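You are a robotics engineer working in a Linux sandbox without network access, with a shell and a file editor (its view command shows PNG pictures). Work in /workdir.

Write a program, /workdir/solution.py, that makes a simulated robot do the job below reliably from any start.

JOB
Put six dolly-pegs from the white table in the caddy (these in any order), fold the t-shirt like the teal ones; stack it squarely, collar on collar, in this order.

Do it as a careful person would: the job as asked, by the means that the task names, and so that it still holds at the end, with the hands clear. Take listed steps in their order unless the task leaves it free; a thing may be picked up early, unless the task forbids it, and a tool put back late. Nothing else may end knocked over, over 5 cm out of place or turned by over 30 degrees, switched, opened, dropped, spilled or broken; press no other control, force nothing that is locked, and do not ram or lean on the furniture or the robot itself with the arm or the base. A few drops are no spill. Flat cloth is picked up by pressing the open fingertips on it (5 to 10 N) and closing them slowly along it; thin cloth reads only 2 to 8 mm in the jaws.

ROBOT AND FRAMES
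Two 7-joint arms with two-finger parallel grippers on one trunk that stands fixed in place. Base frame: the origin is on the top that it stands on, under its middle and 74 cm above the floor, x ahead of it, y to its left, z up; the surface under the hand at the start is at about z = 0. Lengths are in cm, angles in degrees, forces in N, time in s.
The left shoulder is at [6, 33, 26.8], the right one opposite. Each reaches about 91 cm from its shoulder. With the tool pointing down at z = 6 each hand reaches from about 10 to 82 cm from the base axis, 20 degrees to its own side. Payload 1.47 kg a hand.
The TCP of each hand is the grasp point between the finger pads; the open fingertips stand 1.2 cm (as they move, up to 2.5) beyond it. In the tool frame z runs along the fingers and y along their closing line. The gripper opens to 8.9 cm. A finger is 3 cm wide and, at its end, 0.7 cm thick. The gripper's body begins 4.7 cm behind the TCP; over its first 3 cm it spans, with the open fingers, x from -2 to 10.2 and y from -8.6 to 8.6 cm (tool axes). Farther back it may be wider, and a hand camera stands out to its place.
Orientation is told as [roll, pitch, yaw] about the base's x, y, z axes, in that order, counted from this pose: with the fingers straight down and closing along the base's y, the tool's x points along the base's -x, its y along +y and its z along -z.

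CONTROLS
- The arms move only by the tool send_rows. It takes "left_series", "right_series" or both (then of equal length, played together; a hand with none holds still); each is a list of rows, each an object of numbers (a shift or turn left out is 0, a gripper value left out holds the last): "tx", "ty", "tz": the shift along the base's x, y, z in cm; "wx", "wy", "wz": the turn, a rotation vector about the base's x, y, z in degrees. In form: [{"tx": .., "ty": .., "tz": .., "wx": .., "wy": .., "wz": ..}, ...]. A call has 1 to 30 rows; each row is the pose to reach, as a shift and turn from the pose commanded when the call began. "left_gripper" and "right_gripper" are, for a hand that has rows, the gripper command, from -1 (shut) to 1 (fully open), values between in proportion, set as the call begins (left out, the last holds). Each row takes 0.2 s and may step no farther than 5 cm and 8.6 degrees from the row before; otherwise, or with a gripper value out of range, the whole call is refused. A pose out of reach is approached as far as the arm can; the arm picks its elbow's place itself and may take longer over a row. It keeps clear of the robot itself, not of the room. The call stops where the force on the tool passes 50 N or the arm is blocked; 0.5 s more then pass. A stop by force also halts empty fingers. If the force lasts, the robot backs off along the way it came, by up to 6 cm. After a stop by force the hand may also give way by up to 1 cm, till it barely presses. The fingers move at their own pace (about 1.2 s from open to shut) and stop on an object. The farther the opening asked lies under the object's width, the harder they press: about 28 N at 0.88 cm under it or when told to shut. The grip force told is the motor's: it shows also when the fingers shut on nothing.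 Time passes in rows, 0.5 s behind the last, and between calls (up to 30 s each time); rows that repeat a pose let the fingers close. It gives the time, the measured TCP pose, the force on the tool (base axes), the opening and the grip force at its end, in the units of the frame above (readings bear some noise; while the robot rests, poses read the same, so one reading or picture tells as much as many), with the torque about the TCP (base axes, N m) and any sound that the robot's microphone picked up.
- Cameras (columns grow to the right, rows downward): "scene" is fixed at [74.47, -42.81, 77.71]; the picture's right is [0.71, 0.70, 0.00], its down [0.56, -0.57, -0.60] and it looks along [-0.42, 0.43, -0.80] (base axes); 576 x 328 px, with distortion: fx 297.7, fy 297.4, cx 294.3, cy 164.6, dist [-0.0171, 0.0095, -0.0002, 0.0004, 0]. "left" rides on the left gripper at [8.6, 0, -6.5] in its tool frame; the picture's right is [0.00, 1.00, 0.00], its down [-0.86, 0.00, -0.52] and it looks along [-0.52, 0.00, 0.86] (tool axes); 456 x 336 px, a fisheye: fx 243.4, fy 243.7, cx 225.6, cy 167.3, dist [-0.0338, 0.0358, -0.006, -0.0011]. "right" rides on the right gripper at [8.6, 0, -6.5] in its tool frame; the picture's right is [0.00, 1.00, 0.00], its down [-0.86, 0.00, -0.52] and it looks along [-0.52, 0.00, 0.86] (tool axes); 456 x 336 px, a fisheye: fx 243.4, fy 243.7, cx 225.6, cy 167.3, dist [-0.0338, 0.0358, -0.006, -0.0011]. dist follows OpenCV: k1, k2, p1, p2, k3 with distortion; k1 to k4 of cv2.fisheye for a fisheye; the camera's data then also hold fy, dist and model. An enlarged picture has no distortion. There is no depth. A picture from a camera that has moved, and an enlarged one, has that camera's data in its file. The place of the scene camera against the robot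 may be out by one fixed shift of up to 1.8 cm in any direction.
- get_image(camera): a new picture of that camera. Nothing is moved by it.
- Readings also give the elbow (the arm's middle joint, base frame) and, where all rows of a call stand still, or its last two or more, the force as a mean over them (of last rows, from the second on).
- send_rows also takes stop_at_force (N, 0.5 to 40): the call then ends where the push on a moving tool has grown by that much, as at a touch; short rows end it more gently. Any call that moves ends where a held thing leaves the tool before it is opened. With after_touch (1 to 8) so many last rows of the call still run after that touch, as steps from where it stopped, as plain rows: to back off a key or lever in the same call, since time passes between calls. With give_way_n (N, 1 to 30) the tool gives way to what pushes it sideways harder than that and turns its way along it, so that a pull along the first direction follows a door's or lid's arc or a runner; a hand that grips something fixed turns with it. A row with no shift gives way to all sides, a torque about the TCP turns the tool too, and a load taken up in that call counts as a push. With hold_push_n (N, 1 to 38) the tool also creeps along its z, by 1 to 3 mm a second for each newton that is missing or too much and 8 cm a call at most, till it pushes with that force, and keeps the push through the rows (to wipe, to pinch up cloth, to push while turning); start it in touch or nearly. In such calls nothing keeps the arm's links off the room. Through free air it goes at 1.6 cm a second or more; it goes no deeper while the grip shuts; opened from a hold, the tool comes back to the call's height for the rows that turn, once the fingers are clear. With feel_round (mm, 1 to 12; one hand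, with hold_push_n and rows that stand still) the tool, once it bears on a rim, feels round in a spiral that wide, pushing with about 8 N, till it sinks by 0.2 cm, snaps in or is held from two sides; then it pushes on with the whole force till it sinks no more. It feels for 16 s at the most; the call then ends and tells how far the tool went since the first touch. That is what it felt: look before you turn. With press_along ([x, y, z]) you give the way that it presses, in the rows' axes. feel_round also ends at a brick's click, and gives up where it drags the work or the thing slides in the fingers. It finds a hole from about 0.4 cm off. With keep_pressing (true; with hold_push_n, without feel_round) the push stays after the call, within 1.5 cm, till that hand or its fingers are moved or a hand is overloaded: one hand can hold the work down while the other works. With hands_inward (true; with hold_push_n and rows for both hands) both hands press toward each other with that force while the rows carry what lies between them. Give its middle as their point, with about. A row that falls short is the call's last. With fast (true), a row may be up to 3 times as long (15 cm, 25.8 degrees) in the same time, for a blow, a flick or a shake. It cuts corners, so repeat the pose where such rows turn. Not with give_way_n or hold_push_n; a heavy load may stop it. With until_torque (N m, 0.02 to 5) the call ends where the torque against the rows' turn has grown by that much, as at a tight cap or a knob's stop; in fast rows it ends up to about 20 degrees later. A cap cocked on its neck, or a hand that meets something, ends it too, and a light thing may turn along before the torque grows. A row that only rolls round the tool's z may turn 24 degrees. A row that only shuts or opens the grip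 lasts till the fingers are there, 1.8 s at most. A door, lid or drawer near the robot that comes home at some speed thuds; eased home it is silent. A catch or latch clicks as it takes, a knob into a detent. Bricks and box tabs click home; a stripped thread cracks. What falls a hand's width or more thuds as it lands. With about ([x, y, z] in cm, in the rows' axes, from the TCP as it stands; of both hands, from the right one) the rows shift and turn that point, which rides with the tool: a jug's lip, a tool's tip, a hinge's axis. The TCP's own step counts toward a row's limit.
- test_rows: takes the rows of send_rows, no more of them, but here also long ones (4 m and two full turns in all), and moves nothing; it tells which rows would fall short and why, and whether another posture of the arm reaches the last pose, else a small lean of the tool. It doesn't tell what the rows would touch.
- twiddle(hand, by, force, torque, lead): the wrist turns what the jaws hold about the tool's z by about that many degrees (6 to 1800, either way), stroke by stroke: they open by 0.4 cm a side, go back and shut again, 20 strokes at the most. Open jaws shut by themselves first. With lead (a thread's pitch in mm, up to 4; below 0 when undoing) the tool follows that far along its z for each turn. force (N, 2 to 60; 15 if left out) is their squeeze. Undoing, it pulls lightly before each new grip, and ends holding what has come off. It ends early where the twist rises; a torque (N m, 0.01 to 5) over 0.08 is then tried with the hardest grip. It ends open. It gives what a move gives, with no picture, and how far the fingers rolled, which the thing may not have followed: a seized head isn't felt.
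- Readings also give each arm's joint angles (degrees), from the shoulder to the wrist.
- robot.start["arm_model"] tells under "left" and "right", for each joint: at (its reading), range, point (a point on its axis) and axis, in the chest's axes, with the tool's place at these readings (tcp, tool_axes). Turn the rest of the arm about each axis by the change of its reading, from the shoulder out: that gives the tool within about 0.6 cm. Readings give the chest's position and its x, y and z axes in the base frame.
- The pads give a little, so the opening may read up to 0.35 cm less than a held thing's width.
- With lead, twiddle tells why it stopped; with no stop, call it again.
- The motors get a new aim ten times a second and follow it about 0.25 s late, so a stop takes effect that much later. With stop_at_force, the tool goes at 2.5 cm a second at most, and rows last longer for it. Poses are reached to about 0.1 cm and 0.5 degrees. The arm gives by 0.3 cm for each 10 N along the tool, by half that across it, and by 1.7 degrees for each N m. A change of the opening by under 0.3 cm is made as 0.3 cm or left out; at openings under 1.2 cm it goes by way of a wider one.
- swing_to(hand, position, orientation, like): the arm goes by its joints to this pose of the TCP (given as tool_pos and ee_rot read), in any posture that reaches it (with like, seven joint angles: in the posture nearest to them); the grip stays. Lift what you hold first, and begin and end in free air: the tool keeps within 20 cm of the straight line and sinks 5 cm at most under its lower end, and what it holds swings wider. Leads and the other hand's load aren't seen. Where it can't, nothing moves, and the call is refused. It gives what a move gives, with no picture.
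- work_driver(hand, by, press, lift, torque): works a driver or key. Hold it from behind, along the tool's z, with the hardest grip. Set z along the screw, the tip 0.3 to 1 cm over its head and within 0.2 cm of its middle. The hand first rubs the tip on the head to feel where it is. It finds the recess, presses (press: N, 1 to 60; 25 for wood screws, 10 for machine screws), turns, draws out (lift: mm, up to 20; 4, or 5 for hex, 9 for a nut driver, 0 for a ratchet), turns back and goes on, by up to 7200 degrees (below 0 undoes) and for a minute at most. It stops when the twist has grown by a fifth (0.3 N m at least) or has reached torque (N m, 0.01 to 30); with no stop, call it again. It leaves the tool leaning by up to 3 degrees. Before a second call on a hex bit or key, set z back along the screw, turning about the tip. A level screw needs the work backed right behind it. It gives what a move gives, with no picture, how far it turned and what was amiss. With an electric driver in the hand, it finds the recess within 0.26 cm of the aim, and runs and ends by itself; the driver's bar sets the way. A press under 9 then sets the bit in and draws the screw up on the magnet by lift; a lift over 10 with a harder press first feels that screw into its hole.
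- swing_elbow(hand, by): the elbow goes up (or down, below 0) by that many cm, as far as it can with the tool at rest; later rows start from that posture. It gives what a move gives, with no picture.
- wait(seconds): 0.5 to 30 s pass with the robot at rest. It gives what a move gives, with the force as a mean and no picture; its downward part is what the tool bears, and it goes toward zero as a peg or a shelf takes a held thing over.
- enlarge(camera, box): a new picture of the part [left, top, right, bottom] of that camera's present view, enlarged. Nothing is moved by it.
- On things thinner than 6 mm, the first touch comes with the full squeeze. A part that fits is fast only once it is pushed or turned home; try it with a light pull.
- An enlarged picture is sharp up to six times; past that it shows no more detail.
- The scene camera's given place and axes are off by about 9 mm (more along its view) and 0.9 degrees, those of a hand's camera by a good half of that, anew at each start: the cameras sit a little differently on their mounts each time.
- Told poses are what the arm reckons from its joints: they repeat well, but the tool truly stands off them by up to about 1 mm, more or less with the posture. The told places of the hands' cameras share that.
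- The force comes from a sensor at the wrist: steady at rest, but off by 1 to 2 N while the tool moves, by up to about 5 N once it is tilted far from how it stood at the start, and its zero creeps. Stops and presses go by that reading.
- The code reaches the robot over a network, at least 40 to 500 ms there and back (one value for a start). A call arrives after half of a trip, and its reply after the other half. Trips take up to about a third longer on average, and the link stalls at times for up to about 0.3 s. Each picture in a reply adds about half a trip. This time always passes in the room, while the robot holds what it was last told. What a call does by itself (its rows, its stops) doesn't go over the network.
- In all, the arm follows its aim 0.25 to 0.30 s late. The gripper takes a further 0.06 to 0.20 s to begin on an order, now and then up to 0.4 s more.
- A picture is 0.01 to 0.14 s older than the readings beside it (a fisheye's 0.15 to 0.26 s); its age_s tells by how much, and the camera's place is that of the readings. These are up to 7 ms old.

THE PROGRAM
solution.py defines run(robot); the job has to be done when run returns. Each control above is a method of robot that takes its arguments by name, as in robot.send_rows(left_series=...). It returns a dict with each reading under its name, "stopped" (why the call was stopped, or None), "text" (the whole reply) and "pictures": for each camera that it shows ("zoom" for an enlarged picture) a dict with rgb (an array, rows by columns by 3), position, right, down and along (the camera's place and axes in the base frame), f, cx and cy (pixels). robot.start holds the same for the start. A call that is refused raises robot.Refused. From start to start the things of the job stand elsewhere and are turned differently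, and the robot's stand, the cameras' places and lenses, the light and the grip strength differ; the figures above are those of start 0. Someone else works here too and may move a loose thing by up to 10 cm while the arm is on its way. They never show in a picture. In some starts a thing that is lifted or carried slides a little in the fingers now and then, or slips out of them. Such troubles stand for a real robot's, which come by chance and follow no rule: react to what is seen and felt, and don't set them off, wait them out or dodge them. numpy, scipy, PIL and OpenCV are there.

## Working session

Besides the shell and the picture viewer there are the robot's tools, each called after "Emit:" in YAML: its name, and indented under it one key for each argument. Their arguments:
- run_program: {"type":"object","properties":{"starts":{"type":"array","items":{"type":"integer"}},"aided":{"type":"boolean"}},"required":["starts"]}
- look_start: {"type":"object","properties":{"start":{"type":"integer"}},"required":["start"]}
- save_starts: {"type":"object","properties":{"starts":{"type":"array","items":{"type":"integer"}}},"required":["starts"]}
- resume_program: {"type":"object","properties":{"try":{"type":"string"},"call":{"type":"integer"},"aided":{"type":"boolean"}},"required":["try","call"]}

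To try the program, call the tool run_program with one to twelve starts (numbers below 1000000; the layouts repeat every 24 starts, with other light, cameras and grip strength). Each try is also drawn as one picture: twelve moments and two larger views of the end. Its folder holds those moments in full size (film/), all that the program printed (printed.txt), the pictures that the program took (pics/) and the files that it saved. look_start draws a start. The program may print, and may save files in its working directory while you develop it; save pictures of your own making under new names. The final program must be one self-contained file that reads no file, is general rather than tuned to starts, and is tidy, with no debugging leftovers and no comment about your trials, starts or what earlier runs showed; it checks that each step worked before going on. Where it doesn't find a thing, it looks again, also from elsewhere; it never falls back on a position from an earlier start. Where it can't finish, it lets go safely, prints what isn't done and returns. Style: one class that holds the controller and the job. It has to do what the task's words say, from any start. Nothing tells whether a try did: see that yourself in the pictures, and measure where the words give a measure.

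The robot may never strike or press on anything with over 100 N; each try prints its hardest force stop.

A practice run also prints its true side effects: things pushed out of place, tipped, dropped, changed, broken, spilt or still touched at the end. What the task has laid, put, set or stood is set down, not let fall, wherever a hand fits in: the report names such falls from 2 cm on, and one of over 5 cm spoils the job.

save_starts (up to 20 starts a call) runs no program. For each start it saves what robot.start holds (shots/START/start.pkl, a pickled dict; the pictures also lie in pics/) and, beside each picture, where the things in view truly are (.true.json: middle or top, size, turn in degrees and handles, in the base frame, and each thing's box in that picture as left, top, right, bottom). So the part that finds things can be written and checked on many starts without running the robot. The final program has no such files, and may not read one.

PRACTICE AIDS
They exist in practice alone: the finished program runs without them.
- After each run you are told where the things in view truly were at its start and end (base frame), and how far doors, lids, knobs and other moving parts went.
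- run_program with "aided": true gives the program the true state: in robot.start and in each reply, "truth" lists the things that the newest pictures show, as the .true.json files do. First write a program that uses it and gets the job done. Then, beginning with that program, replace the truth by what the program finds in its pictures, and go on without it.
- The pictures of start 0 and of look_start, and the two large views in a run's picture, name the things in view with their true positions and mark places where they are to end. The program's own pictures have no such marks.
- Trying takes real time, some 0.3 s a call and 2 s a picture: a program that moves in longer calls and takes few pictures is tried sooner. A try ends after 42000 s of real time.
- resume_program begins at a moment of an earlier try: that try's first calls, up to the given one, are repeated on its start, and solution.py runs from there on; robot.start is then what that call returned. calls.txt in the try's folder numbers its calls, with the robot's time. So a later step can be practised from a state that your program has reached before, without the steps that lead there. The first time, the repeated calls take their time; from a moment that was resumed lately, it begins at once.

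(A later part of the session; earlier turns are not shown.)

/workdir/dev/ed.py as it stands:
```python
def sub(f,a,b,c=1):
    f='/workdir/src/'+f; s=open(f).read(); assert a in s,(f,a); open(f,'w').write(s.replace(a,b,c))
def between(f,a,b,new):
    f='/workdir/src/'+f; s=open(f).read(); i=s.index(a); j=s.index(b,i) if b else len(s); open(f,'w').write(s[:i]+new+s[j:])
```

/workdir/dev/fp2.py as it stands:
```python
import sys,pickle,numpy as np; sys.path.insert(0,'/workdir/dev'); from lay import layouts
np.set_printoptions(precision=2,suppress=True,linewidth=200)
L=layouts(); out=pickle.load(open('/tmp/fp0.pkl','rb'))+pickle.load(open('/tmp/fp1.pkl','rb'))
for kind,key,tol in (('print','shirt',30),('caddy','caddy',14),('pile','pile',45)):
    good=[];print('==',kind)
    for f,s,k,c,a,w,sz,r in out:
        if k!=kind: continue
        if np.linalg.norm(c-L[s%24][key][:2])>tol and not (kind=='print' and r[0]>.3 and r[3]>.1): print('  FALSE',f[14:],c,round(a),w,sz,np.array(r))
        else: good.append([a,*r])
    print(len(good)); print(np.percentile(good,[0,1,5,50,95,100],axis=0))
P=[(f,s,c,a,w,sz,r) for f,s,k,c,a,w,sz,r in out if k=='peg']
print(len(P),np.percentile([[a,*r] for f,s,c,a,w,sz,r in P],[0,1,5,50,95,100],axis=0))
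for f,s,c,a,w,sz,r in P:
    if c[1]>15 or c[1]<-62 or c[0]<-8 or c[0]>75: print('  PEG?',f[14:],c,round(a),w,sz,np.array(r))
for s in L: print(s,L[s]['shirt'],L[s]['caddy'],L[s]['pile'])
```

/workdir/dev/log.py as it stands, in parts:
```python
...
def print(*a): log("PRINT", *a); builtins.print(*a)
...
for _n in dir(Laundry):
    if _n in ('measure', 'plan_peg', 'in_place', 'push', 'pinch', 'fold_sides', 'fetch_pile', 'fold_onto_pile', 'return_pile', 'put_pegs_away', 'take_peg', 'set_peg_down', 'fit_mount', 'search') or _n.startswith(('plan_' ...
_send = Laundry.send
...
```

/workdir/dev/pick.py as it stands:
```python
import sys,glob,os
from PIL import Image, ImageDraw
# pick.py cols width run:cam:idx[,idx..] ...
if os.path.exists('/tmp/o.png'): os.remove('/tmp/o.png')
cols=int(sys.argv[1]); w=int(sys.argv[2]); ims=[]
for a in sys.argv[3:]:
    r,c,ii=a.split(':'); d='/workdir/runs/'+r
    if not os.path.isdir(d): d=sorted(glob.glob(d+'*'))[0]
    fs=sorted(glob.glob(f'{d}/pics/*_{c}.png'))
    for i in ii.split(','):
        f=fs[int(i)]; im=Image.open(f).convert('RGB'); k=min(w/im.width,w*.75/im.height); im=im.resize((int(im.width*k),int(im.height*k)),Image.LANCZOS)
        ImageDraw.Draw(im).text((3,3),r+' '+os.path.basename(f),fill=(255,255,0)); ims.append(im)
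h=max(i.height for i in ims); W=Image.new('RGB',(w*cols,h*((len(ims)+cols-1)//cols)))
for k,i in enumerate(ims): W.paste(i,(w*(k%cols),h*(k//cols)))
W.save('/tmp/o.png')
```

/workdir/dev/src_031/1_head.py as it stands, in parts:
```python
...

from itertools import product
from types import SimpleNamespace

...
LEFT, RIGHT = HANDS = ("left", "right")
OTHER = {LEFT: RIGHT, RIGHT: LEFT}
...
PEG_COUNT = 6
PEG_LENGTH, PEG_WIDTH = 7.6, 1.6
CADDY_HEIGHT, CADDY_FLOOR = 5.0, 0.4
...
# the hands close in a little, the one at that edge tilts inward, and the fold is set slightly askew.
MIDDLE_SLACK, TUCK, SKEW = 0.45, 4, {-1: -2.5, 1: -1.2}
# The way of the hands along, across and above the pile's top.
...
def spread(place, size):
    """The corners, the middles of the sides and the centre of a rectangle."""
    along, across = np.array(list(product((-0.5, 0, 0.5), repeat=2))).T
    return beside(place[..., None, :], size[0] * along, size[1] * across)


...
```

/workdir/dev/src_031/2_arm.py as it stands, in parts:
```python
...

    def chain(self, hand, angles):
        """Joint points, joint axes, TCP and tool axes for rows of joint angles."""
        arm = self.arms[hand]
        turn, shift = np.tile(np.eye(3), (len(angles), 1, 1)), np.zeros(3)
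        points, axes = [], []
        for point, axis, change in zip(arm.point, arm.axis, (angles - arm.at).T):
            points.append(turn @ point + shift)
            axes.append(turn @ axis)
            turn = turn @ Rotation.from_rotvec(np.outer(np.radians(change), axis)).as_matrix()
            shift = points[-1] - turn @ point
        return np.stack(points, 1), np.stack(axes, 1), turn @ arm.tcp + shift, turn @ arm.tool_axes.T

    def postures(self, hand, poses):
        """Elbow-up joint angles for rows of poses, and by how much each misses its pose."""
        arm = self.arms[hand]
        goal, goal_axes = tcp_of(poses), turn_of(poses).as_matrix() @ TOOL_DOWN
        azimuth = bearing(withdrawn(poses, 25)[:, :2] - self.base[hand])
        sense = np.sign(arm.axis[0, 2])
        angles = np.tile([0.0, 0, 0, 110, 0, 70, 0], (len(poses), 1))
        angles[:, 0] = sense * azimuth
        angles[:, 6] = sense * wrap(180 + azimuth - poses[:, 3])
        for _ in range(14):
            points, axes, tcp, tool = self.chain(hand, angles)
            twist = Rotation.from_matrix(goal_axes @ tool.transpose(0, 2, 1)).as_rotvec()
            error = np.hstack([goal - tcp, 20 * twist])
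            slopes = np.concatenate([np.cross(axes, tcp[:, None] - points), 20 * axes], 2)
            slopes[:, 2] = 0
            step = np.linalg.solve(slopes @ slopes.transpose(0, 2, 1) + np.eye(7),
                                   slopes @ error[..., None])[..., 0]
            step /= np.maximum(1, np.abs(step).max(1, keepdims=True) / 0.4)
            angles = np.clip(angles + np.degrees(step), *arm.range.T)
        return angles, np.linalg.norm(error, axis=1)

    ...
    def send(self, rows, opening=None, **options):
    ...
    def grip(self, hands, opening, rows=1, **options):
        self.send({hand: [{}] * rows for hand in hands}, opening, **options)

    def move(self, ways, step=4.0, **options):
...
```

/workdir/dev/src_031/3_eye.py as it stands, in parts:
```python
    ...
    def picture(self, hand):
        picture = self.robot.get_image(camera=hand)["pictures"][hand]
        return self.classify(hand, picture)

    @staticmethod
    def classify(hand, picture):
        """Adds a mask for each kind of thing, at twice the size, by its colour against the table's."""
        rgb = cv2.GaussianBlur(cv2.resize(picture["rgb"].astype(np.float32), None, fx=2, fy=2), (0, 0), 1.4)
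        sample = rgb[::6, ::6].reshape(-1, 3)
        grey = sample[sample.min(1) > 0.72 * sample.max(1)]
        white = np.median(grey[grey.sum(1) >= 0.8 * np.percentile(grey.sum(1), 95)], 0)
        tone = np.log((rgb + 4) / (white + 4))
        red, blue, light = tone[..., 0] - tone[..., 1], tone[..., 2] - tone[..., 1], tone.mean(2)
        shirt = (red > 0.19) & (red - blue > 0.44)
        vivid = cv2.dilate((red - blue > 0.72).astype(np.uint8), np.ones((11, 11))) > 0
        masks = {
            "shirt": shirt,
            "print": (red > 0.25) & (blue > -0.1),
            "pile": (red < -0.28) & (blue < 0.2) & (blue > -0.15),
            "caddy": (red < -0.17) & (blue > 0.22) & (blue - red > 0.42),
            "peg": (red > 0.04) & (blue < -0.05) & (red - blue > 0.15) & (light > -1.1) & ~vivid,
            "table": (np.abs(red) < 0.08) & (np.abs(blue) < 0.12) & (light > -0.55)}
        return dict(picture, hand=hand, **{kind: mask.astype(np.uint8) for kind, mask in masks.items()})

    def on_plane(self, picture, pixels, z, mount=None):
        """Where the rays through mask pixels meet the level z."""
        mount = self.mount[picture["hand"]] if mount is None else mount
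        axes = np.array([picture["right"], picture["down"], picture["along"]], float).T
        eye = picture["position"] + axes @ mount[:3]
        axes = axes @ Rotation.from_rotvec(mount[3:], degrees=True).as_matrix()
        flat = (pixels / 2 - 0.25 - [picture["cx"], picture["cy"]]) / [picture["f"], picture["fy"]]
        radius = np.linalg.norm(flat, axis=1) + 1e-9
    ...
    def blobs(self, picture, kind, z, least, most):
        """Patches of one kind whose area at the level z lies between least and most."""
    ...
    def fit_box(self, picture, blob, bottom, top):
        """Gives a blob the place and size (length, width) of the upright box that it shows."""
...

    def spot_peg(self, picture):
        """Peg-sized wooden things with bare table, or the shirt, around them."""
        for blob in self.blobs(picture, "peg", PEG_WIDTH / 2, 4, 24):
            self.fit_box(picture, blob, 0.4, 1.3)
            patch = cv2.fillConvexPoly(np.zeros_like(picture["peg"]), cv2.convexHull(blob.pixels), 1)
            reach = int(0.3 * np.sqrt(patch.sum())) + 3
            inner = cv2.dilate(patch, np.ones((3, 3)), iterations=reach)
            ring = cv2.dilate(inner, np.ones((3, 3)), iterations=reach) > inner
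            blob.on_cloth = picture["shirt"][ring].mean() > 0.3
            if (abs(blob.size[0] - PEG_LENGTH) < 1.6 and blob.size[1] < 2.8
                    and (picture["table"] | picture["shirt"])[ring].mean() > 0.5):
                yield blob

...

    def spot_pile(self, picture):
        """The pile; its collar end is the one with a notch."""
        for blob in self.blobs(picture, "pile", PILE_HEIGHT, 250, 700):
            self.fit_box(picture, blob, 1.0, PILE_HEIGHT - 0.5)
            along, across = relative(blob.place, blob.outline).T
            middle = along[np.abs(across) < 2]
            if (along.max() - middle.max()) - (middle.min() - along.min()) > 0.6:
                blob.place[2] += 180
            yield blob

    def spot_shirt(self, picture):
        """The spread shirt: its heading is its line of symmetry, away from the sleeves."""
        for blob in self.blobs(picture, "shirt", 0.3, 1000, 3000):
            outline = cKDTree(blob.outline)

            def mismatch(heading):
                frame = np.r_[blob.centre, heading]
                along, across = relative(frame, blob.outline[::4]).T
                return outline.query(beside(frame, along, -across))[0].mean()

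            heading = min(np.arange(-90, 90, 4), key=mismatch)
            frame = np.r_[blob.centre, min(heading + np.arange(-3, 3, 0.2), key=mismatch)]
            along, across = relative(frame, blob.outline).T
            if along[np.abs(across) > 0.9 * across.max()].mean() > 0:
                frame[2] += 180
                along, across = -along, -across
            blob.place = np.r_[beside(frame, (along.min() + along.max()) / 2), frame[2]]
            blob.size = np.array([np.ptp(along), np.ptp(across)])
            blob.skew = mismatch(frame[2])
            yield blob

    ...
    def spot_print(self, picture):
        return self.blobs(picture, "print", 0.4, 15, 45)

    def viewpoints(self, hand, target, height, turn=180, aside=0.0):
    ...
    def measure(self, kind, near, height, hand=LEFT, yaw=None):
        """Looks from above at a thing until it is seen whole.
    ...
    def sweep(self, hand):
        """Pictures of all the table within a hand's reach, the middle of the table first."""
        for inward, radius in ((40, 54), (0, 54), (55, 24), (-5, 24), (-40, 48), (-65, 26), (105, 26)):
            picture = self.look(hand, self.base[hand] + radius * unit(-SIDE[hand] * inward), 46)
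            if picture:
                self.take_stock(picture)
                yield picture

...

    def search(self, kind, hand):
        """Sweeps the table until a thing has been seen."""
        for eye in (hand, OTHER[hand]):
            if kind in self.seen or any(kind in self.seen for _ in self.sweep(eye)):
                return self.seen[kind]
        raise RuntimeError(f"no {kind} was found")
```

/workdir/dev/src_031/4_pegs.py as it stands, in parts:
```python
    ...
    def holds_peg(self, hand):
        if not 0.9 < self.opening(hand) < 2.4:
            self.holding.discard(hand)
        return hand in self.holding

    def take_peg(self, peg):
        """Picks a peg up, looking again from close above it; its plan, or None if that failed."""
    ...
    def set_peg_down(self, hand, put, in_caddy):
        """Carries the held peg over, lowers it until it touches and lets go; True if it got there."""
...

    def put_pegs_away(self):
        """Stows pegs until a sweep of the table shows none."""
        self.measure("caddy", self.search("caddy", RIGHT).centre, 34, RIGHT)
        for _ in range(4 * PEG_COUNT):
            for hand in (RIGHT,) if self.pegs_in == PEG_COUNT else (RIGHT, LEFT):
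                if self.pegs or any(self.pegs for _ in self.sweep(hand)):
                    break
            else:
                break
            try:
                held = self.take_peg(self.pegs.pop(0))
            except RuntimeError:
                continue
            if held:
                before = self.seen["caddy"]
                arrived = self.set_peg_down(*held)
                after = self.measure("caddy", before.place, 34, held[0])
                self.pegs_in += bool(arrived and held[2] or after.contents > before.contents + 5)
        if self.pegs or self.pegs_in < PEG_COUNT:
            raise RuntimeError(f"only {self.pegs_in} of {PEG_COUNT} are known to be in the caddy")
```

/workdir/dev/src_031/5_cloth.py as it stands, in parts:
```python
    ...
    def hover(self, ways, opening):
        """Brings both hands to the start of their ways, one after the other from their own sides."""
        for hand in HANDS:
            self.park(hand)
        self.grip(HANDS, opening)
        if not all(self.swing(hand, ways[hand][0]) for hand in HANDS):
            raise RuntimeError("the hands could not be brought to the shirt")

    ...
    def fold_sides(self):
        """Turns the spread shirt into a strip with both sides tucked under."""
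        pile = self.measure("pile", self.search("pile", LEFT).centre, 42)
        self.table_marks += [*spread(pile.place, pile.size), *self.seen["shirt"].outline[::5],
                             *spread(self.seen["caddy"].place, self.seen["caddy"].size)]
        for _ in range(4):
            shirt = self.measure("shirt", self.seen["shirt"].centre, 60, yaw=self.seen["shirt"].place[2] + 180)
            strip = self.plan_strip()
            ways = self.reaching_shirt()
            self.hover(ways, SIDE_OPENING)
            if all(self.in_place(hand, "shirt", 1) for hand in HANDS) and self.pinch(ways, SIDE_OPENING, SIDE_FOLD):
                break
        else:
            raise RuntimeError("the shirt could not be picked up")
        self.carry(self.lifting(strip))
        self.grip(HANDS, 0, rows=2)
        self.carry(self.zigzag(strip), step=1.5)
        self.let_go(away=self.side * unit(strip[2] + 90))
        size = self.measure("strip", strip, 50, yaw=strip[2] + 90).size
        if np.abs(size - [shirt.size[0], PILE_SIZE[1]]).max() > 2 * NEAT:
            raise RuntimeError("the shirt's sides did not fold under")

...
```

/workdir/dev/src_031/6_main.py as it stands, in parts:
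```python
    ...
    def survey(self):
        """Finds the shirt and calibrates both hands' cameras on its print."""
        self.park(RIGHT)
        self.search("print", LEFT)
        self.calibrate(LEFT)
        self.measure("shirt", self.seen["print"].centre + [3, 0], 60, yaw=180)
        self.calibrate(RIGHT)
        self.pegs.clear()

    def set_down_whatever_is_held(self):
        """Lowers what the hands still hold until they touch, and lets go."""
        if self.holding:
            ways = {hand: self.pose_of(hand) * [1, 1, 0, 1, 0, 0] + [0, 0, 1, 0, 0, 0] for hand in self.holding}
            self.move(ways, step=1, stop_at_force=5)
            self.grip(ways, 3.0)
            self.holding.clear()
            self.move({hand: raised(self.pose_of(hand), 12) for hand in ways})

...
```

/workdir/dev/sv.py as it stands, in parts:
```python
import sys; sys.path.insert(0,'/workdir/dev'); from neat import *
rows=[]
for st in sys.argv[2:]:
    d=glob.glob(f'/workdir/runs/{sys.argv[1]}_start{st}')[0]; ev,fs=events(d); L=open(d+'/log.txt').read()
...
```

```bash
cd /workdir; cat dev/ed.py; PYTHONPATH=dev python3 - <<'E'
from ed import *
sub('3_eye.py','''            "print": (red > 0.25) & (blue > -0.1),
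''','''            "print": (red > 0.25) & (blue > -0.1),
            "purple": (red > 0.15) & (blue > 0.1),
''')
between('3_eye.py','    def spot_peg(self, picture):','    def spot_pile(self, picture):','''    @staticmethod
    def zones(picture, blob):
        """Masks of a blob's inside and of a ring around it."""
        inside = cv2.fillConvexPoly(np.zeros_like(picture["peg"]), cv2.convexHull(blob.pixels), 1)
        brush = np.ones([2 * int(0.3 * np.sqrt(inside.sum())) + 7] * 2)
        margin = cv2.dilate(inside, brush)
        return inside > 0, cv2.dilate(margin, brush) > margin

    def spot_peg(self, picture):
        """Peg-sized wooden things with bare table, or the shirt, around them."""
        for blob in self.blobs(picture, "peg", PEG_WIDTH / 2, 4, 24):
            length, width = self.fit_box(picture, blob, 0.4, 1.3).size
            _, ring = self.zones(picture, blob)
            blob.on_cloth = picture["shirt"][ring].mean() > 0.3
            if (abs(length - PEG_LENGTH) < 1.6 and width < 2.8
                    and (picture["table"] | picture["shirt"])[ring].mean() > 0.5):
                yield blob

    def spot_caddy(self, picture):
        """The caddy on the white table, and the share of it that its contents cover."""
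        for blob in self.blobs(picture, "caddy", CADDY_HEIGHT, 90, 400):
            inside, ring = self.zones(picture, blob)
            blob.contents = 1 - picture["caddy"][inside].mean()
            if self.fit_box(picture, blob, 0.5, CADDY_HEIGHT).size[0] < 22 and picture["table"][ring].mean() > 0.2:
                yield blob

''')
sub('3_eye.py','''            blob.skew = mismatch(frame[2])
''','')
sub('3_eye.py','''        return self.blobs(picture, "print", 0.4, 15, 45)
''','''        """The purple patch on the shirt's chest."""
        for blob in self.blobs(picture, "print", 0.4, 15, 45):
            inside, ring = self.zones(picture, blob)
            if picture["purple"][inside].mean() > 0.5 and picture["shirt"][ring].mean() > 0.5:
                yield blob
''')
E
sed -n 55,85p src/3_eye.py
```

```text
def sub(f,a,b,c=1):
    f='/workdir/src/'+f; s=open(f).read(); assert a in s,(f,a); open(f,'w').write(s.replace(a,b,c))
def between(f,a,b,new):
    f='/workdir/src/'+f; s=open(f).read(); i=s.index(a); j=s.index(b,i) if b else len(s); open(f,'w').write(s[:i]+new+s[j:])
                    centre=np.array([moments["m10"], moments["m01"]]) / moments["m00"])

    def fit_box(self, picture, blob, bottom, top):
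        """Gives a blob the place and size (length, width) of the upright box that it shows."""
        layers = [self.on_plane(picture, blob.pixels, z) for z in (top, bottom)]
        _, (first, second), angle = cv2.minAreaRect(layers[0].astype(np.float32))
        frame = np.array([0, 0, wrap(angle + 90 * (second > first), 180)])
        layers = relative(frame, np.array(layers))
        low, high = layers.min(1).max(0), layers.max(1).min(0)
        blob.place = np.r_[beside(frame, *(low + high) / 2), frame[2]]
        blob.size = high - low
        return blob

    @staticmethod
    def zones(picture, blob):
        """Masks of a blob's inside and of a ring around it."""
        inside = cv2.fillConvexPoly(np.zeros_like(picture["peg"]), cv2.convexHull(blob.pixels), 1)
        brush = np.ones([2 * int(0.3 * np.sqrt(inside.sum())) + 7] * 2)
        margin = cv2.dilate(inside, brush)
        return inside > 0, cv2.dilate(margin, brush) > margin

    def spot_peg(self, picture):
        """Peg-sized wooden things with bare table, or the shirt, around them."""
        for blob in self.blobs(picture, "peg", PEG_WIDTH / 2, 4, 24):
            length, width = self.fit_box(picture, blob, 0.4, 1.3).size
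            _, ring = self.zones(picture, blob)
            blob.on_cloth = picture["shirt"][ring].mean() > 0.3
            if (abs(length - PEG_LENGTH) < 1.6 and width < 2.8
                    and (picture["table"] | picture["shirt"])[ring].mean() > 0.5):
                yield blob
```

```bash
cd /workdir; PYTHONPATH=dev python3 - <<'E'
from ed import *
sub('3_eye.py','''            blob.contents = 1 - picture["caddy"][inside].mean()
            if self.fit_box(picture, blob, 0.5, CADDY_HEIGHT).size[0] < 22 and picture["table"][ring].mean() > 0.2:
                yield blob
''','''            blob.contents = 1 - picture["caddy"][inside].mean()
            self.fit_box(picture, blob, 0.5, CADDY_HEIGHT)
            # A held peg may hide a corner.
            blob.outline = np.vstack([blob.outline, spread(blob.place, blob.size)])
            if blob.size[0] < 22 and picture["table"][ring].mean() > 0.2:
                yield blob
''')
between('3_eye.py','    def search(self, kind, hand):',None,'''    def find(self, kind, height, hand):
        """Sweeps the table, with one hand and then the other, until a closer look confirms a thing."""
        for _ in chain([None], self.sweep(hand), self.sweep(OTHER[hand])):
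            if kind in self.seen:
                with suppress(RuntimeError):
                    return self.measure(kind, self.seen.pop(kind).centre, height, hand)
        raise RuntimeError(f"no {kind} was found")

''')
sub('1_head.py','from itertools import product\n','from contextlib import suppress\nfrom itertools import chain, product\n')
sub('2_arm.py','def chain(self','def linkage(self')
sub('2_arm.py','self.chain(','self.linkage(',9)
between('4_pegs.py','    def put_pegs_away(self):',None,'''    def put_pegs_away(self):
        """Stows pegs until a sweep of the table shows none."""
        self.find("caddy", 34, RIGHT)
        fallen_in = 0
        for _ in range(5 * PEG_COUNT):
            for hand in (RIGHT,) if self.pegs_in == PEG_COUNT else (RIGHT, LEFT):
                if self.pegs or any(self.pegs for _ in self.sweep(hand)):
                    break
            else:
                break
            try:
                held = self.take_peg(self.pegs.pop(0))
            except RuntimeError:
                continue
            if held:
                hand, put, in_caddy = held
                before = self.seen["caddy"]
                arrived = self.set_peg_down(hand, put, in_caddy)
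                after = self.measure("caddy", before.place, 34, hand)
                self.pegs_in += arrived and in_caddy
                fallen_in += not arrived and after.contents > before.contents + 0.03
        if self.pegs or self.pegs_in + fallen_in < PEG_COUNT:
            raise RuntimeError(f"only {self.pegs_in + fallen_in} of {PEG_COUNT} are known to be in the caddy")
''')
sub('5_cloth.py','pile = self.measure("pile", self.search("pile", LEFT).centre, 42)','pile = self.find("pile", 42, LEFT)')
sub('6_main.py','self.search("print", LEFT)','self.find("print", 42, LEFT)')
E
sed -i "s/'fit_mount', 'search'/'fit_mount', 'find'/" dev/log.py; grep -n "\.chain(\|\.search(" dev/*.py src/*.py | grep -v "re.search"; bash dev/mk2.sh; grep -n -B3 -A3 "# -----" solution.py | head -70; cat dev/side.py dev/neat.py
```

```text
dev/var.py:17:    self.survey(); self.measure("caddy", self.search("caddy", RIGHT).centre, 34, RIGHT); self.table_marks += [p.centre for p in self.pegs] + [np.array([55., -25])]
168-        self.side = -1  # the side of its heading by which the shirt is lifted
169-        self.pile_home = None
170-
171:    # ---------------------------------------------------------------- kinematics
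172-
173-    def linkage(self, hand, angles):
174-        """Joint points, joint axes, TCP and tool axes for rows of joint angles."""
--
239-            rooms.append((np.hypot(aside.clip(0), (27 - balls[..., 2]).clip(0)) - radii - 5).min(1))
240-        return np.min(rooms, 0).reshape(poses.shape[:-1]).min(-1)
241-
242:    # -------------------------------------------------------------------- motion
243-
244-    def pose_of(self, hand):
245-        turn = Rotation.from_euler("xyz", self.now[hand + "_ee_rot"], degrees=True)
--
324-        self.park(OTHER[hand])
325-        return self.swing(hand, goal)
326-
327:    # -------------------------------------------------------------------- vision
328-
329-    def picture(self, hand):
330-        picture = self.robot.get_image(camera=hand)["pictures"][hand]
--
589-                    return self.measure(kind, self.seen.pop(kind).centre, height, hand)
590-        raise RuntimeError(f"no {kind} was found")
591-
592:    # ---------------------------------------------------------------------- pegs
593-
594-    @staticmethod
595-    def approach(poses):
--
741-        if self.pegs or self.pegs_in + fallen_in < PEG_COUNT:
742-            raise RuntimeError(f"only {self.pegs_in + fallen_in} of {PEG_COUNT} are known to be in the caddy")
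743-
744:    # ---------------------------------------------------------------------- pile
745-
746-    def pushes(self, pile, lengths, lean):
747-        """Ways to slide the pile along an arc with two fingertips against one of its sides.
--
849-            self.measure(kind, places[best[0], -1] if self.push(poses[best[0]], kind) else pile, 44)
850-        raise RuntimeError("the pile is not quite back in its place")
851-
852:    # --------------------------------------------------------------------- shirt
853-
854-    def on_table(self, points):
855-        """How far points lie within the area that is known to be table, because things lay there."""
--
1049-            raise RuntimeError("the shirt does not lie squarely on the pile")
1050-
1051-
1052:    # ----------------------------------------------------------------------- job
1053-
1054-    def survey(self):
1055-        """Finds the shirt and calibrates both hands' cameras on its print."""
def sideviews(self):
    P = self.seen['pile'].place
    for hand, face in ((LEFT, 90), (RIGHT, 90), (LEFT, -90), (LEFT, 0)):
        for pitch, back, z in ((-30, 17, 9), (-15, 15, 10)):
            g = pose(beside(P + [0, 0, face], -back - 2 * (face == 0)), z, P[2] + face, pitch)
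            if getattr(self, 'did', None) != face and self.ease({hand: g[None]}) > 0 and self.go_alone(hand, g): self.picture(hand); log('sideview', self.npic); self.did = face
_fop = Laundry.fold_onto_pile
def _fop2(self): _fop(self); sideviews(self)
Laundry.fold_onto_pile = _fop2
# neat.py run start... : strip and stack in their own frames
import sys,glob,re,ast,os; sys.path.insert(0,'/workdir/dev'); from cam import *
def unit(a): return np.array([np.cos(np.radians(a)),np.sin(np.radians(a))])
def view(f,place,L,W,z,s=12):
    p=load(f); U,V=np.meshgrid(np.arange(-L,L,1/s),np.arange(-W,W,1/s),indexing='ij')
    P=place[:2]+U[...,None]*unit(place[2])+V[...,None]*unit(place[2]+90)
    uv=project(p,np.dstack([P,np.full_like(U,z)])).astype(np.float32)
    return cv2.remap(p['rgb'],uv[...,0],uv[...,1],cv2.INTER_CUBIC)
def rect(im,l,w,col,s=12):
    c=np.array(im.shape[1::-1])/2; cv2.rectangle(im,tuple((c-[w*s/2,l*s/2]).astype(int).tolist()),tuple((c+[w*s/2,l*s/2]).astype(int).tolist()),col,1)
def events(d):
    fs=[f for f in sorted(glob.glob(d+'/pics/*.png'),key=lambda f:int(os.path.basename(f).split('_')[0])) if not os.path.basename(f).startswith('000')]
    out=[];n=0
    for l in open(d+'/log.txt'):
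        if l.startswith('  pic'): n=int(l.split()[2])
        m=re.match(r"measure \['(\w+)'.*-> (\{.*\})",l)
        if m: out.append((m[1],ast.literal_eval(m[2]),n))
    return out,fs
if __name__=='__main__':
  cols=[]
  for st in sys.argv[2:]:
    d=glob.glob(f'/workdir/runs/{sys.argv[1]}_start{st}')[0]; ev,fs=events(d)
    npic=max(e[2] for e in ev); tot=int([l for l in open(d+'/log.txt') if l.startswith('  pic')][-1].split()[2]); F=lambda n:fs[n-tot-1]
    ims=[np.zeros((600,336,3),np.uint8),np.zeros((360,336,3),np.uint8)]
    S=[e for e in ev if e[0]=='strip']; K=[i for i,e in enumerate(ev) if e[0]=='stack']
    if S: ims[0]=view(F(S[0][2]),np.array(S[0][1]['place']),25,14,.8); rect(ims[0],44,18,(255,255,0)); cv2.putText(ims[0],f"{st} {S[0][1]['size']}",(3,14),0,.5,(0,0,255))
    if K:
        e=ev[K[0]]; P=[x for x in ev[:K[0]] if x[0]=='pile'][-1]
        ims[1]=view(F(e[2]),np.array(P[1]['place']),15,14,5.5); rect(ims[1],21.5,17.75,(0,255,255)); rect(ims[1],24,20.25,(255,0,0)); cv2.putText(ims[1],f"{e[1]['size']}",(3,14),0,.5,(0,0,255))
    cols.append(np.vstack(ims))
  im=np.hstack(cols) if len(cols)<7 else np.vstack([np.hstack((cols+[cols[0]*0]*6)[i:i+6]) for i in (0,6)])
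  Image.fromarray(im).resize((im.shape[1]*3//4,im.shape[0]*3//4),Image.LANCZOS).save('/tmp/o.png')
```

```bash
cd /workdir; python3 dev/neat.py 031 74 75 77 78 79 81 83 85 89 90 91
```

```text
(no output)
```

View /tmp/o.png

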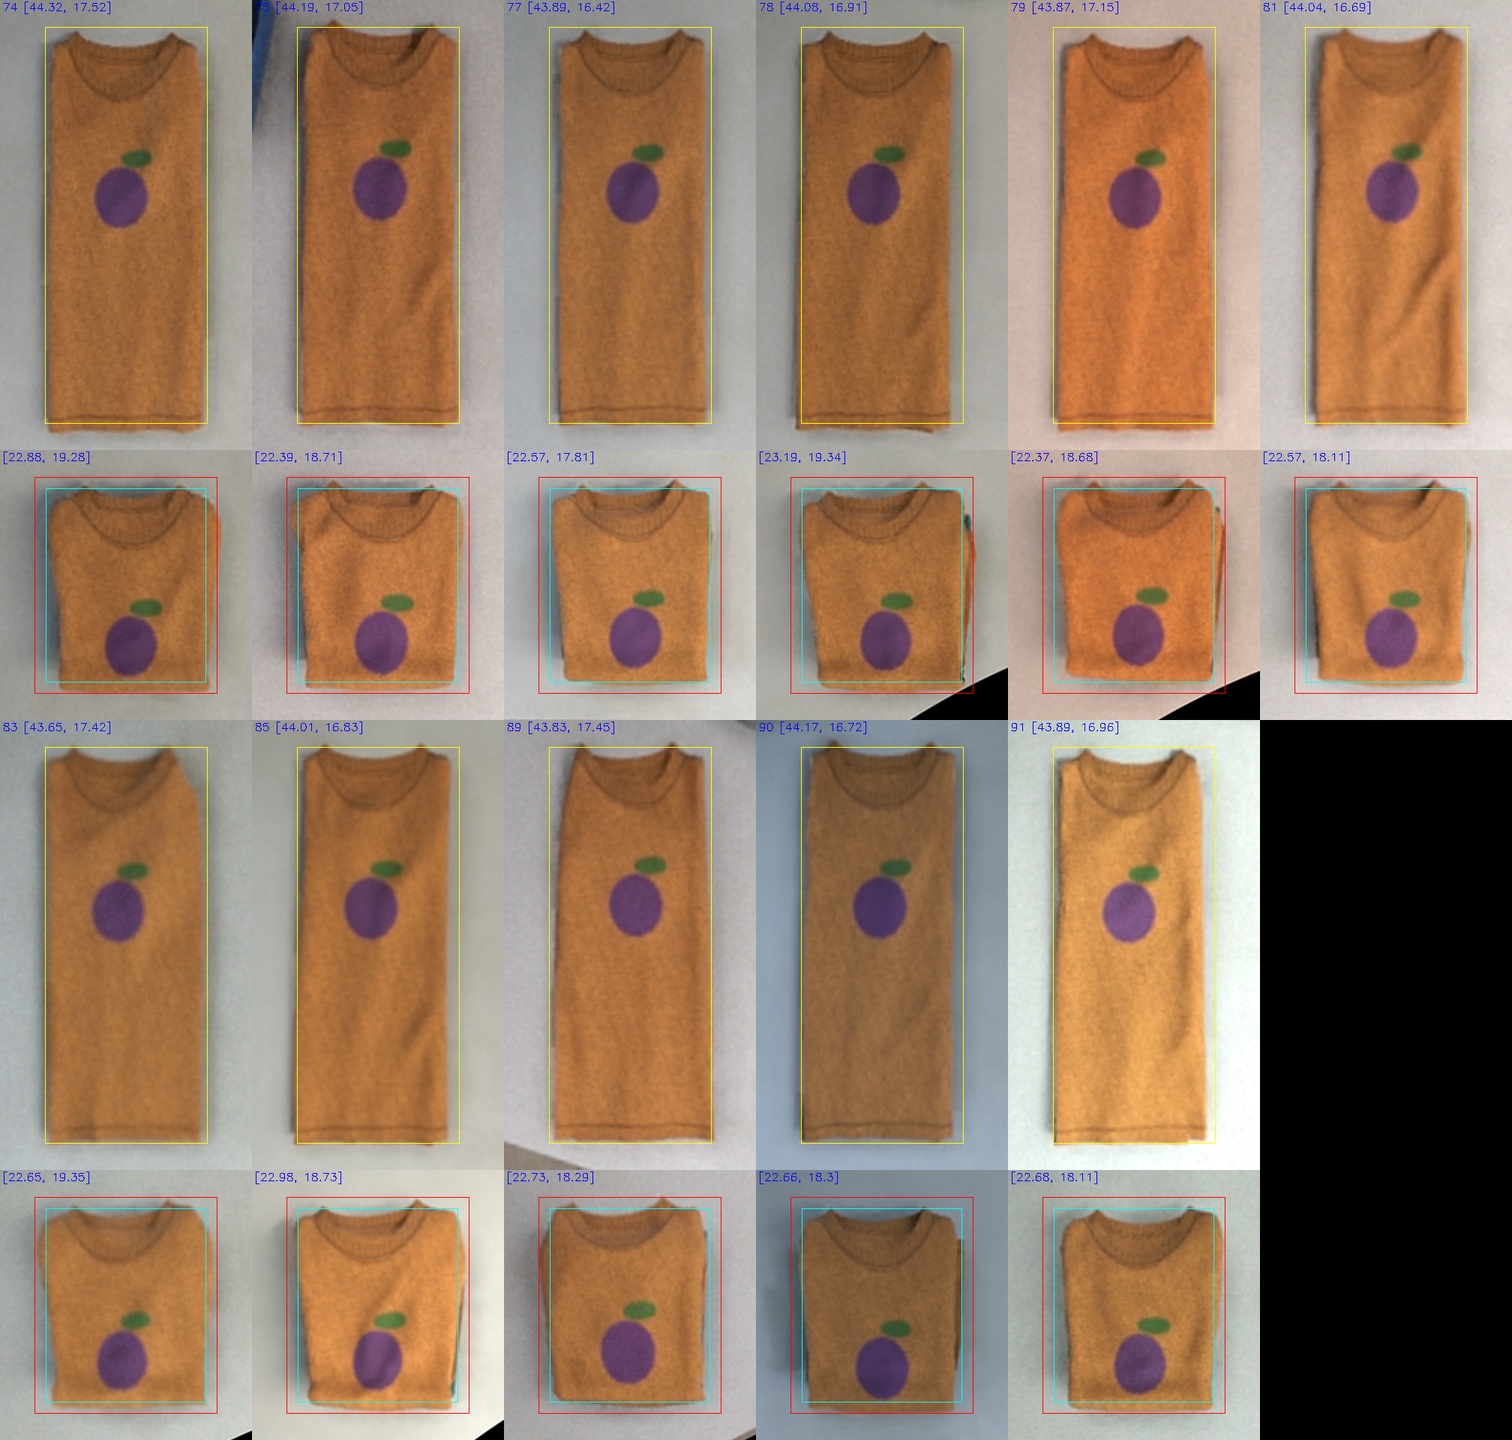

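```bash
cd /workdir; python3 dev/sv.py 031 74 75 78 79 83 89 90; export OPENBLAS_NUM_THREADS=1; (timeout 550 python3 dev/fp.py 0 & timeout 550 python3 dev/fp.py 1; wait) 2>&1 | tail; python3 dev/fp2.py | grep -v "PEG?" | head -40
```

```text
== print
1059
[[15.65  0.52  0.    0.24  0.11]
 [18.97  0.56  0.    0.29  0.2 ]
 [27.5   0.72  0.    0.32  0.25]
 [31.6   1.    0.    0.39  0.4 ]
 [38.35  1.    0.19  0.46  0.47]
 [43.33  1.    0.28  0.54  0.52]]
== caddy
984
[[ 90.09   0.     0.21  -0.58   0.12]
 [ 97.28   0.     0.37  -0.57   0.19]
 [114.24   0.     0.49  -0.52   0.24]
 [197.92   0.     0.72  -0.39   0.38]
 [256.05   0.24   0.93  -0.24   0.49]
 [283.21   0.56   1.    -0.05   0.6 ]]
== pile
473
[[251.43   0.     0.01  -0.74  -0.09]
 [260.04   0.     0.32  -0.69  -0.09]
 [293.33   0.     0.46  -0.66  -0.08]
 [351.25   0.07   0.69  -0.59   0.  ]
 [382.3    0.27   0.89  -0.47   0.08]
 [403.46   0.35   1.    -0.36   0.11]]
3023 [[ 4.38  0.    0.   -0.03 -0.47]
 [ 7.89  0.    0.54  0.04 -0.28]
 [ 9.92  0.    0.72  0.07 -0.25]
 [14.18  0.    1.    0.12 -0.16]
 [20.14  0.    1.    0.2  -0.09]
 [23.99  0.88  1.    0.3  -0.03]]
0 [41.1  23.98 -0.07] [ 47.9 -12.6 -35. ] [44.  62.9 -5. ]
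1 [47.17 16.41 -2.96] [ 29.8 -21.9 -87. ] [37.  58.8 25. ]
2 [41.1  23.98 -0.07] [ 39.7 -10.   96. ] [43.  63.3  7. ]
3 [46.1  23.98 -0.07] [ 24.9  -8.3 170. ] [47.3 64.4 33. ]
4 [47.9  19.36  0.99] [ 12.6 -12.8 169. ] [ 52.7  60.1 -15. ]
5 [41.1  23.98 -0.07] [ 43.7 -31.2 162. ] [49.2 63.3 33. ]
6 [39.09 23.97 -1.45] [ 25.1 -29.2  94. ] [ 37.8  62.5 -12. ]
7 [46.19 22.79 -1.38] [ 14.7 -16.   62. ] [33.4 66.9 18. ]
8 [42.88 23.89  2.44] [   1.9  -16.1 -110. ] [36.7 64.  18. ]
9 [39.78 19.29 -2.77] [ 20.  -21.4 -16. ] [53.2 62.9 29. ]
```

View /tmp/o.png

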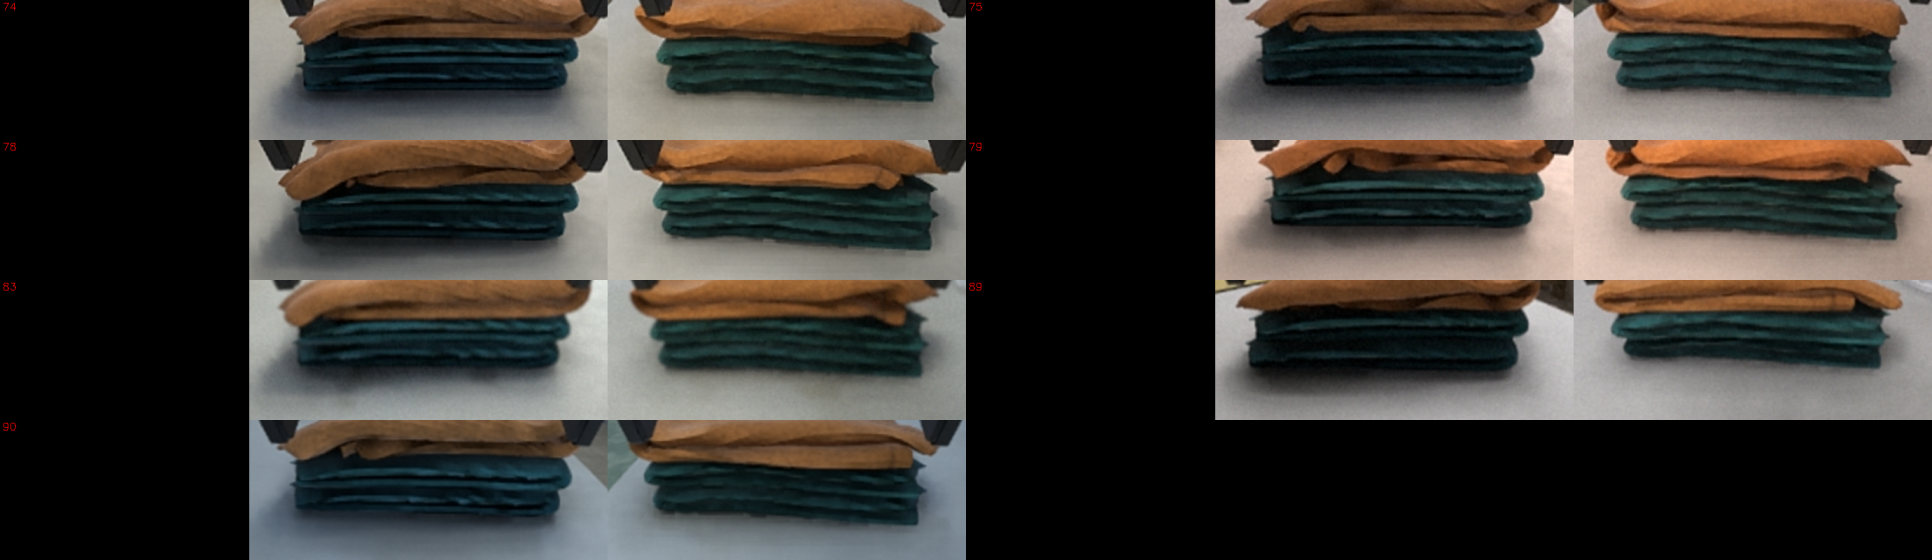

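```bash
cd /workdir; ls runs/031_start81/pics/*_left.png | cat -n | sed -n 10,20p; python3 dev/pick.py 3 600 031_start81:left:13,15,16; grep -c "passed its limit" runs/*/log.txt | grep -v ":0"
```

```text
    10	runs/031_start81/pics/078_left.png
    11	runs/031_start81/pics/091_left.png
    12	runs/031_start81/pics/100_left.png
    13	runs/031_start81/pics/108_left.png
    14	runs/031_start81/pics/118_left.png
    15	runs/031_start81/pics/121_left.png
    16	runs/031_start81/pics/129_left.png
    17	runs/031_start81/pics/138_left.png
    18	runs/031_start81/pics/149_left.png
    19	runs/031_start81/pics/156_left.png
    20	runs/031_start81/pics/165_left.png
runs/013_start1/log.txt:1
runs/031_start81/log.txt:1
```

View /tmp/o.png

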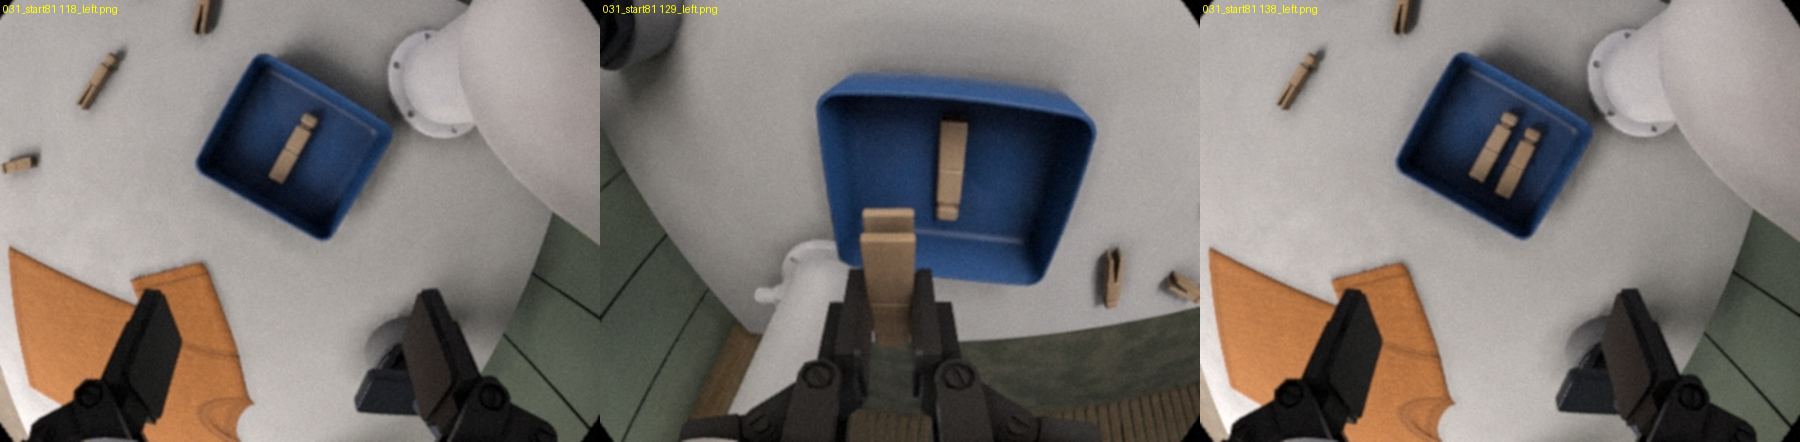

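```bash
cd /workdir; grep -n -B6 -A4 "passed its limit" runs/013_start1/log.txt | cut -c1-330; grep -h "STOP" runs/0[12]*/log.txt runs/03*/log.txt | sed 's/.*STOP //; s/row [0-9]*/row N/; s/(\(left\|right\) hand)//' | cut -c1-110 | sort | uniq -c | sort -rn | head
```

```text
198-take_peg  -> ['left', [32.7, -21.8, 2.8, 92.8, 20.0, 0.0], True] 
199-  swing left [ 32.6 -19.7  13.9  92.8  20.    0. ] ok [ 60.  15.   1. 116.  16.  32. -38.] 
200-  pic left 43
201-in_place ['left', 'caddy', 5.0] -> True 
202-  send 11 None {'stop_at_force': 6} [ 387 t=320] l [ 32.7 -21.8   4.9  92.9  19.9   0. ] F[-0.1, -0.3, -0.2] w1.59 g28.6 | r [ 35.1 -57.4  28.  140.1   0.    0. ] F[0.0, 0.2, -0.4] w8.88 g0.1
203-  send 16 None {'stop_at_force': 3.5} [ 393 t=323] l [ 32.7 -21.9   3.   92.9  19.9   0. ] F[-0.5, -0.7, 0.6] w1.59 g28.3 | r [ 35.1 -57.4  28.  140.1   0.    0. ] F[0.0, 0.1, -0.2] w8.88 g0.0 STOP stopped in row 11 (left hand): the force on the tool changed by as much as was asked; the commanded pose now lies on the row's l
204:  send 1 2.3 {} [ 396 t=324] l [ 32.7 -21.9   3.   92.4  20.    0.1] F[-0.4, -0.4, 0.2] w2.32 g0.1 | r [ 35.1 -57.4  28.  140.1   0.    0. ] F[0.0, 0.1, -0.1] w8.88 g0.0 STOP stopped in row 1 (left hand): the force on the tool passed its limit at 52 N (the readings are from after the stop); the commanded pose is now the meas
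205-  send 6 None {} [ 398 t=326] l [ 32.6 -19.7  13.9  92.8  20.   -0.2] F[-0.4, -0.3, 0.1] w2.32 g0.0 | r [ 35.1 -57.4  28.  140.1   0.    0. ] F[0.0, 0.1, -0.1] w8.88 g0.1
206-set_peg_down ['left', [32.7, -21.8, 2.8, 92.8, 20.0, 0.0], True] -> True 
207-  send 1 8.9 {} [ 400 t=328] l [ 32.6 -19.8  13.9  92.7  20.   -0.1] F[-0.3, -0.4, 0.1] w8.88 g0.0 | r [ 35.1 -57.4  28.  140.1   0.    0. ] F[0.0, 0.0, 0.0] w8.88 g0.0
208-  swing left [ 27.5 -16.8  22.9 113.3  17.    0. ] ok [ 65.  -0.   2. 119.  -0.  44.   0.] 
    316 stopped in row N : the force on the tool changed by as much as was asked; the commanded pose now lies on the r
     27 stopped : the arm was blocked (forearm on something outside); the commanded pose is now the measured one
     25 stopped : the arm was blocked (upper arm on something outside); the commanded pose is now the measured one
      4 stopped : the arm was blocked; the commanded pose is now the measured one
      3 stopped in row N : the held thing left the tool; the commanded pose is now the measured one
      2 stopped in row N : the arm was blocked (forearm on something outside); the commanded pose is now the measured 
      1 stopped in row N : the force on the tool passed its limit at 52 N (the readings are from after the stop); the 
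      1 stopped in row N : the force on the tool passed its limit at 50 N (the readings are from after the stop); the 
```

```bash
cd /workdir; grep -l "arm was blocked" runs/*/log.txt | tr '\n' ' '; PYTHONPATH=dev python3 - <<'E'
from ed import *
sub('2_arm.py','''        self.send({hand: [{}] * rows for hand in hands}, opening, **options)
''','''        return self.send({hand: [{}] * rows for hand in hands}, opening, **options)

    def release(self, hands, opening):
        """Opens hands that hold something, again if a stop halted the fingers."""
        self.holding.difference_update(hands)
        for _ in range(3):
            if self.grip(hands, opening):
                break
''')
sub('4_pegs.py','''                    self.holding.discard(hand)
                    self.grip([hand], 2.3)
''','''                    self.release([hand], 2.3)
''')
sub('5_cloth.py','''        self.grip(HANDS, opening)
        self.holding.clear()
''','''        self.release(HANDS, opening)
''')
sub('6_main.py','''            self.grip(ways, 3.0)
            self.holding.clear()
''','''            self.release(ways, 3.0)
''')
sub('1_head.py','{-1: -2.5, 1: -1.2}','{-1: -2.1, 1: -1.2}')
s=open('/workdir/src/6_main.py').read(); open('/workdir/src/6_main.py','w').write(s.lstrip('\n'))
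E
bash dev/mk2.sh; echo; python3 -m pyflakes solution.py 2>&1 | head; awk 'length>118' solution.py; python3 - <<'E'
import re
s=open('/workdir/solution.py').read()
for n in sorted(set(re.findall(r'\b[A-Z][A-Z_]{2,}\b',s))|set(re.findall(r'def (\w+)',s))):
    if len(re.findall(r'\b'+n+r'\b',s))<2: print('unused',n)
print([m.start() for m in re.finditer(r'\n\n\n    ',s)])
E
bash dev/mk2.sh dev/log.py; tail -3 solution.py
```

```text
runs/009_start9/log.txt runs/010_start1/log.txt runs/010_start12/log.txt runs/010_start13/log.txt runs/010_start3/log.txt runs/010_start4/log.txt runs/010_start6/log.txt runs/011_start0/log.txt runs/011_start12/log.txt runs/011_start19/log.txt runs/011_start3/log.txt runs/011_start4/log.txt runs/011_start5/log.txt runs/011_start7/log.txt runs/011_start8/log.txt runs/011_start9/log.txt runs/013_start6/log.txt 
python3.13: No module named pyflakes
unused MORPH_CLOSE
unused __init__
unused run
unused spot_caddy
unused spot_pile
unused spot_shirt
unused spot_stack
unused spot_strip
[]
    try: _carry(self, ways, *a, **k)
    finally: log('carry', _q(self), 'w', [self.opening(h) for h in HANDS], 'off', [np.round(np.linalg.norm(self.pose_of(h)[:3] - ways[h][-1, :3]), 1).item() for h in HANDS])
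Laundry.carry = _c
```

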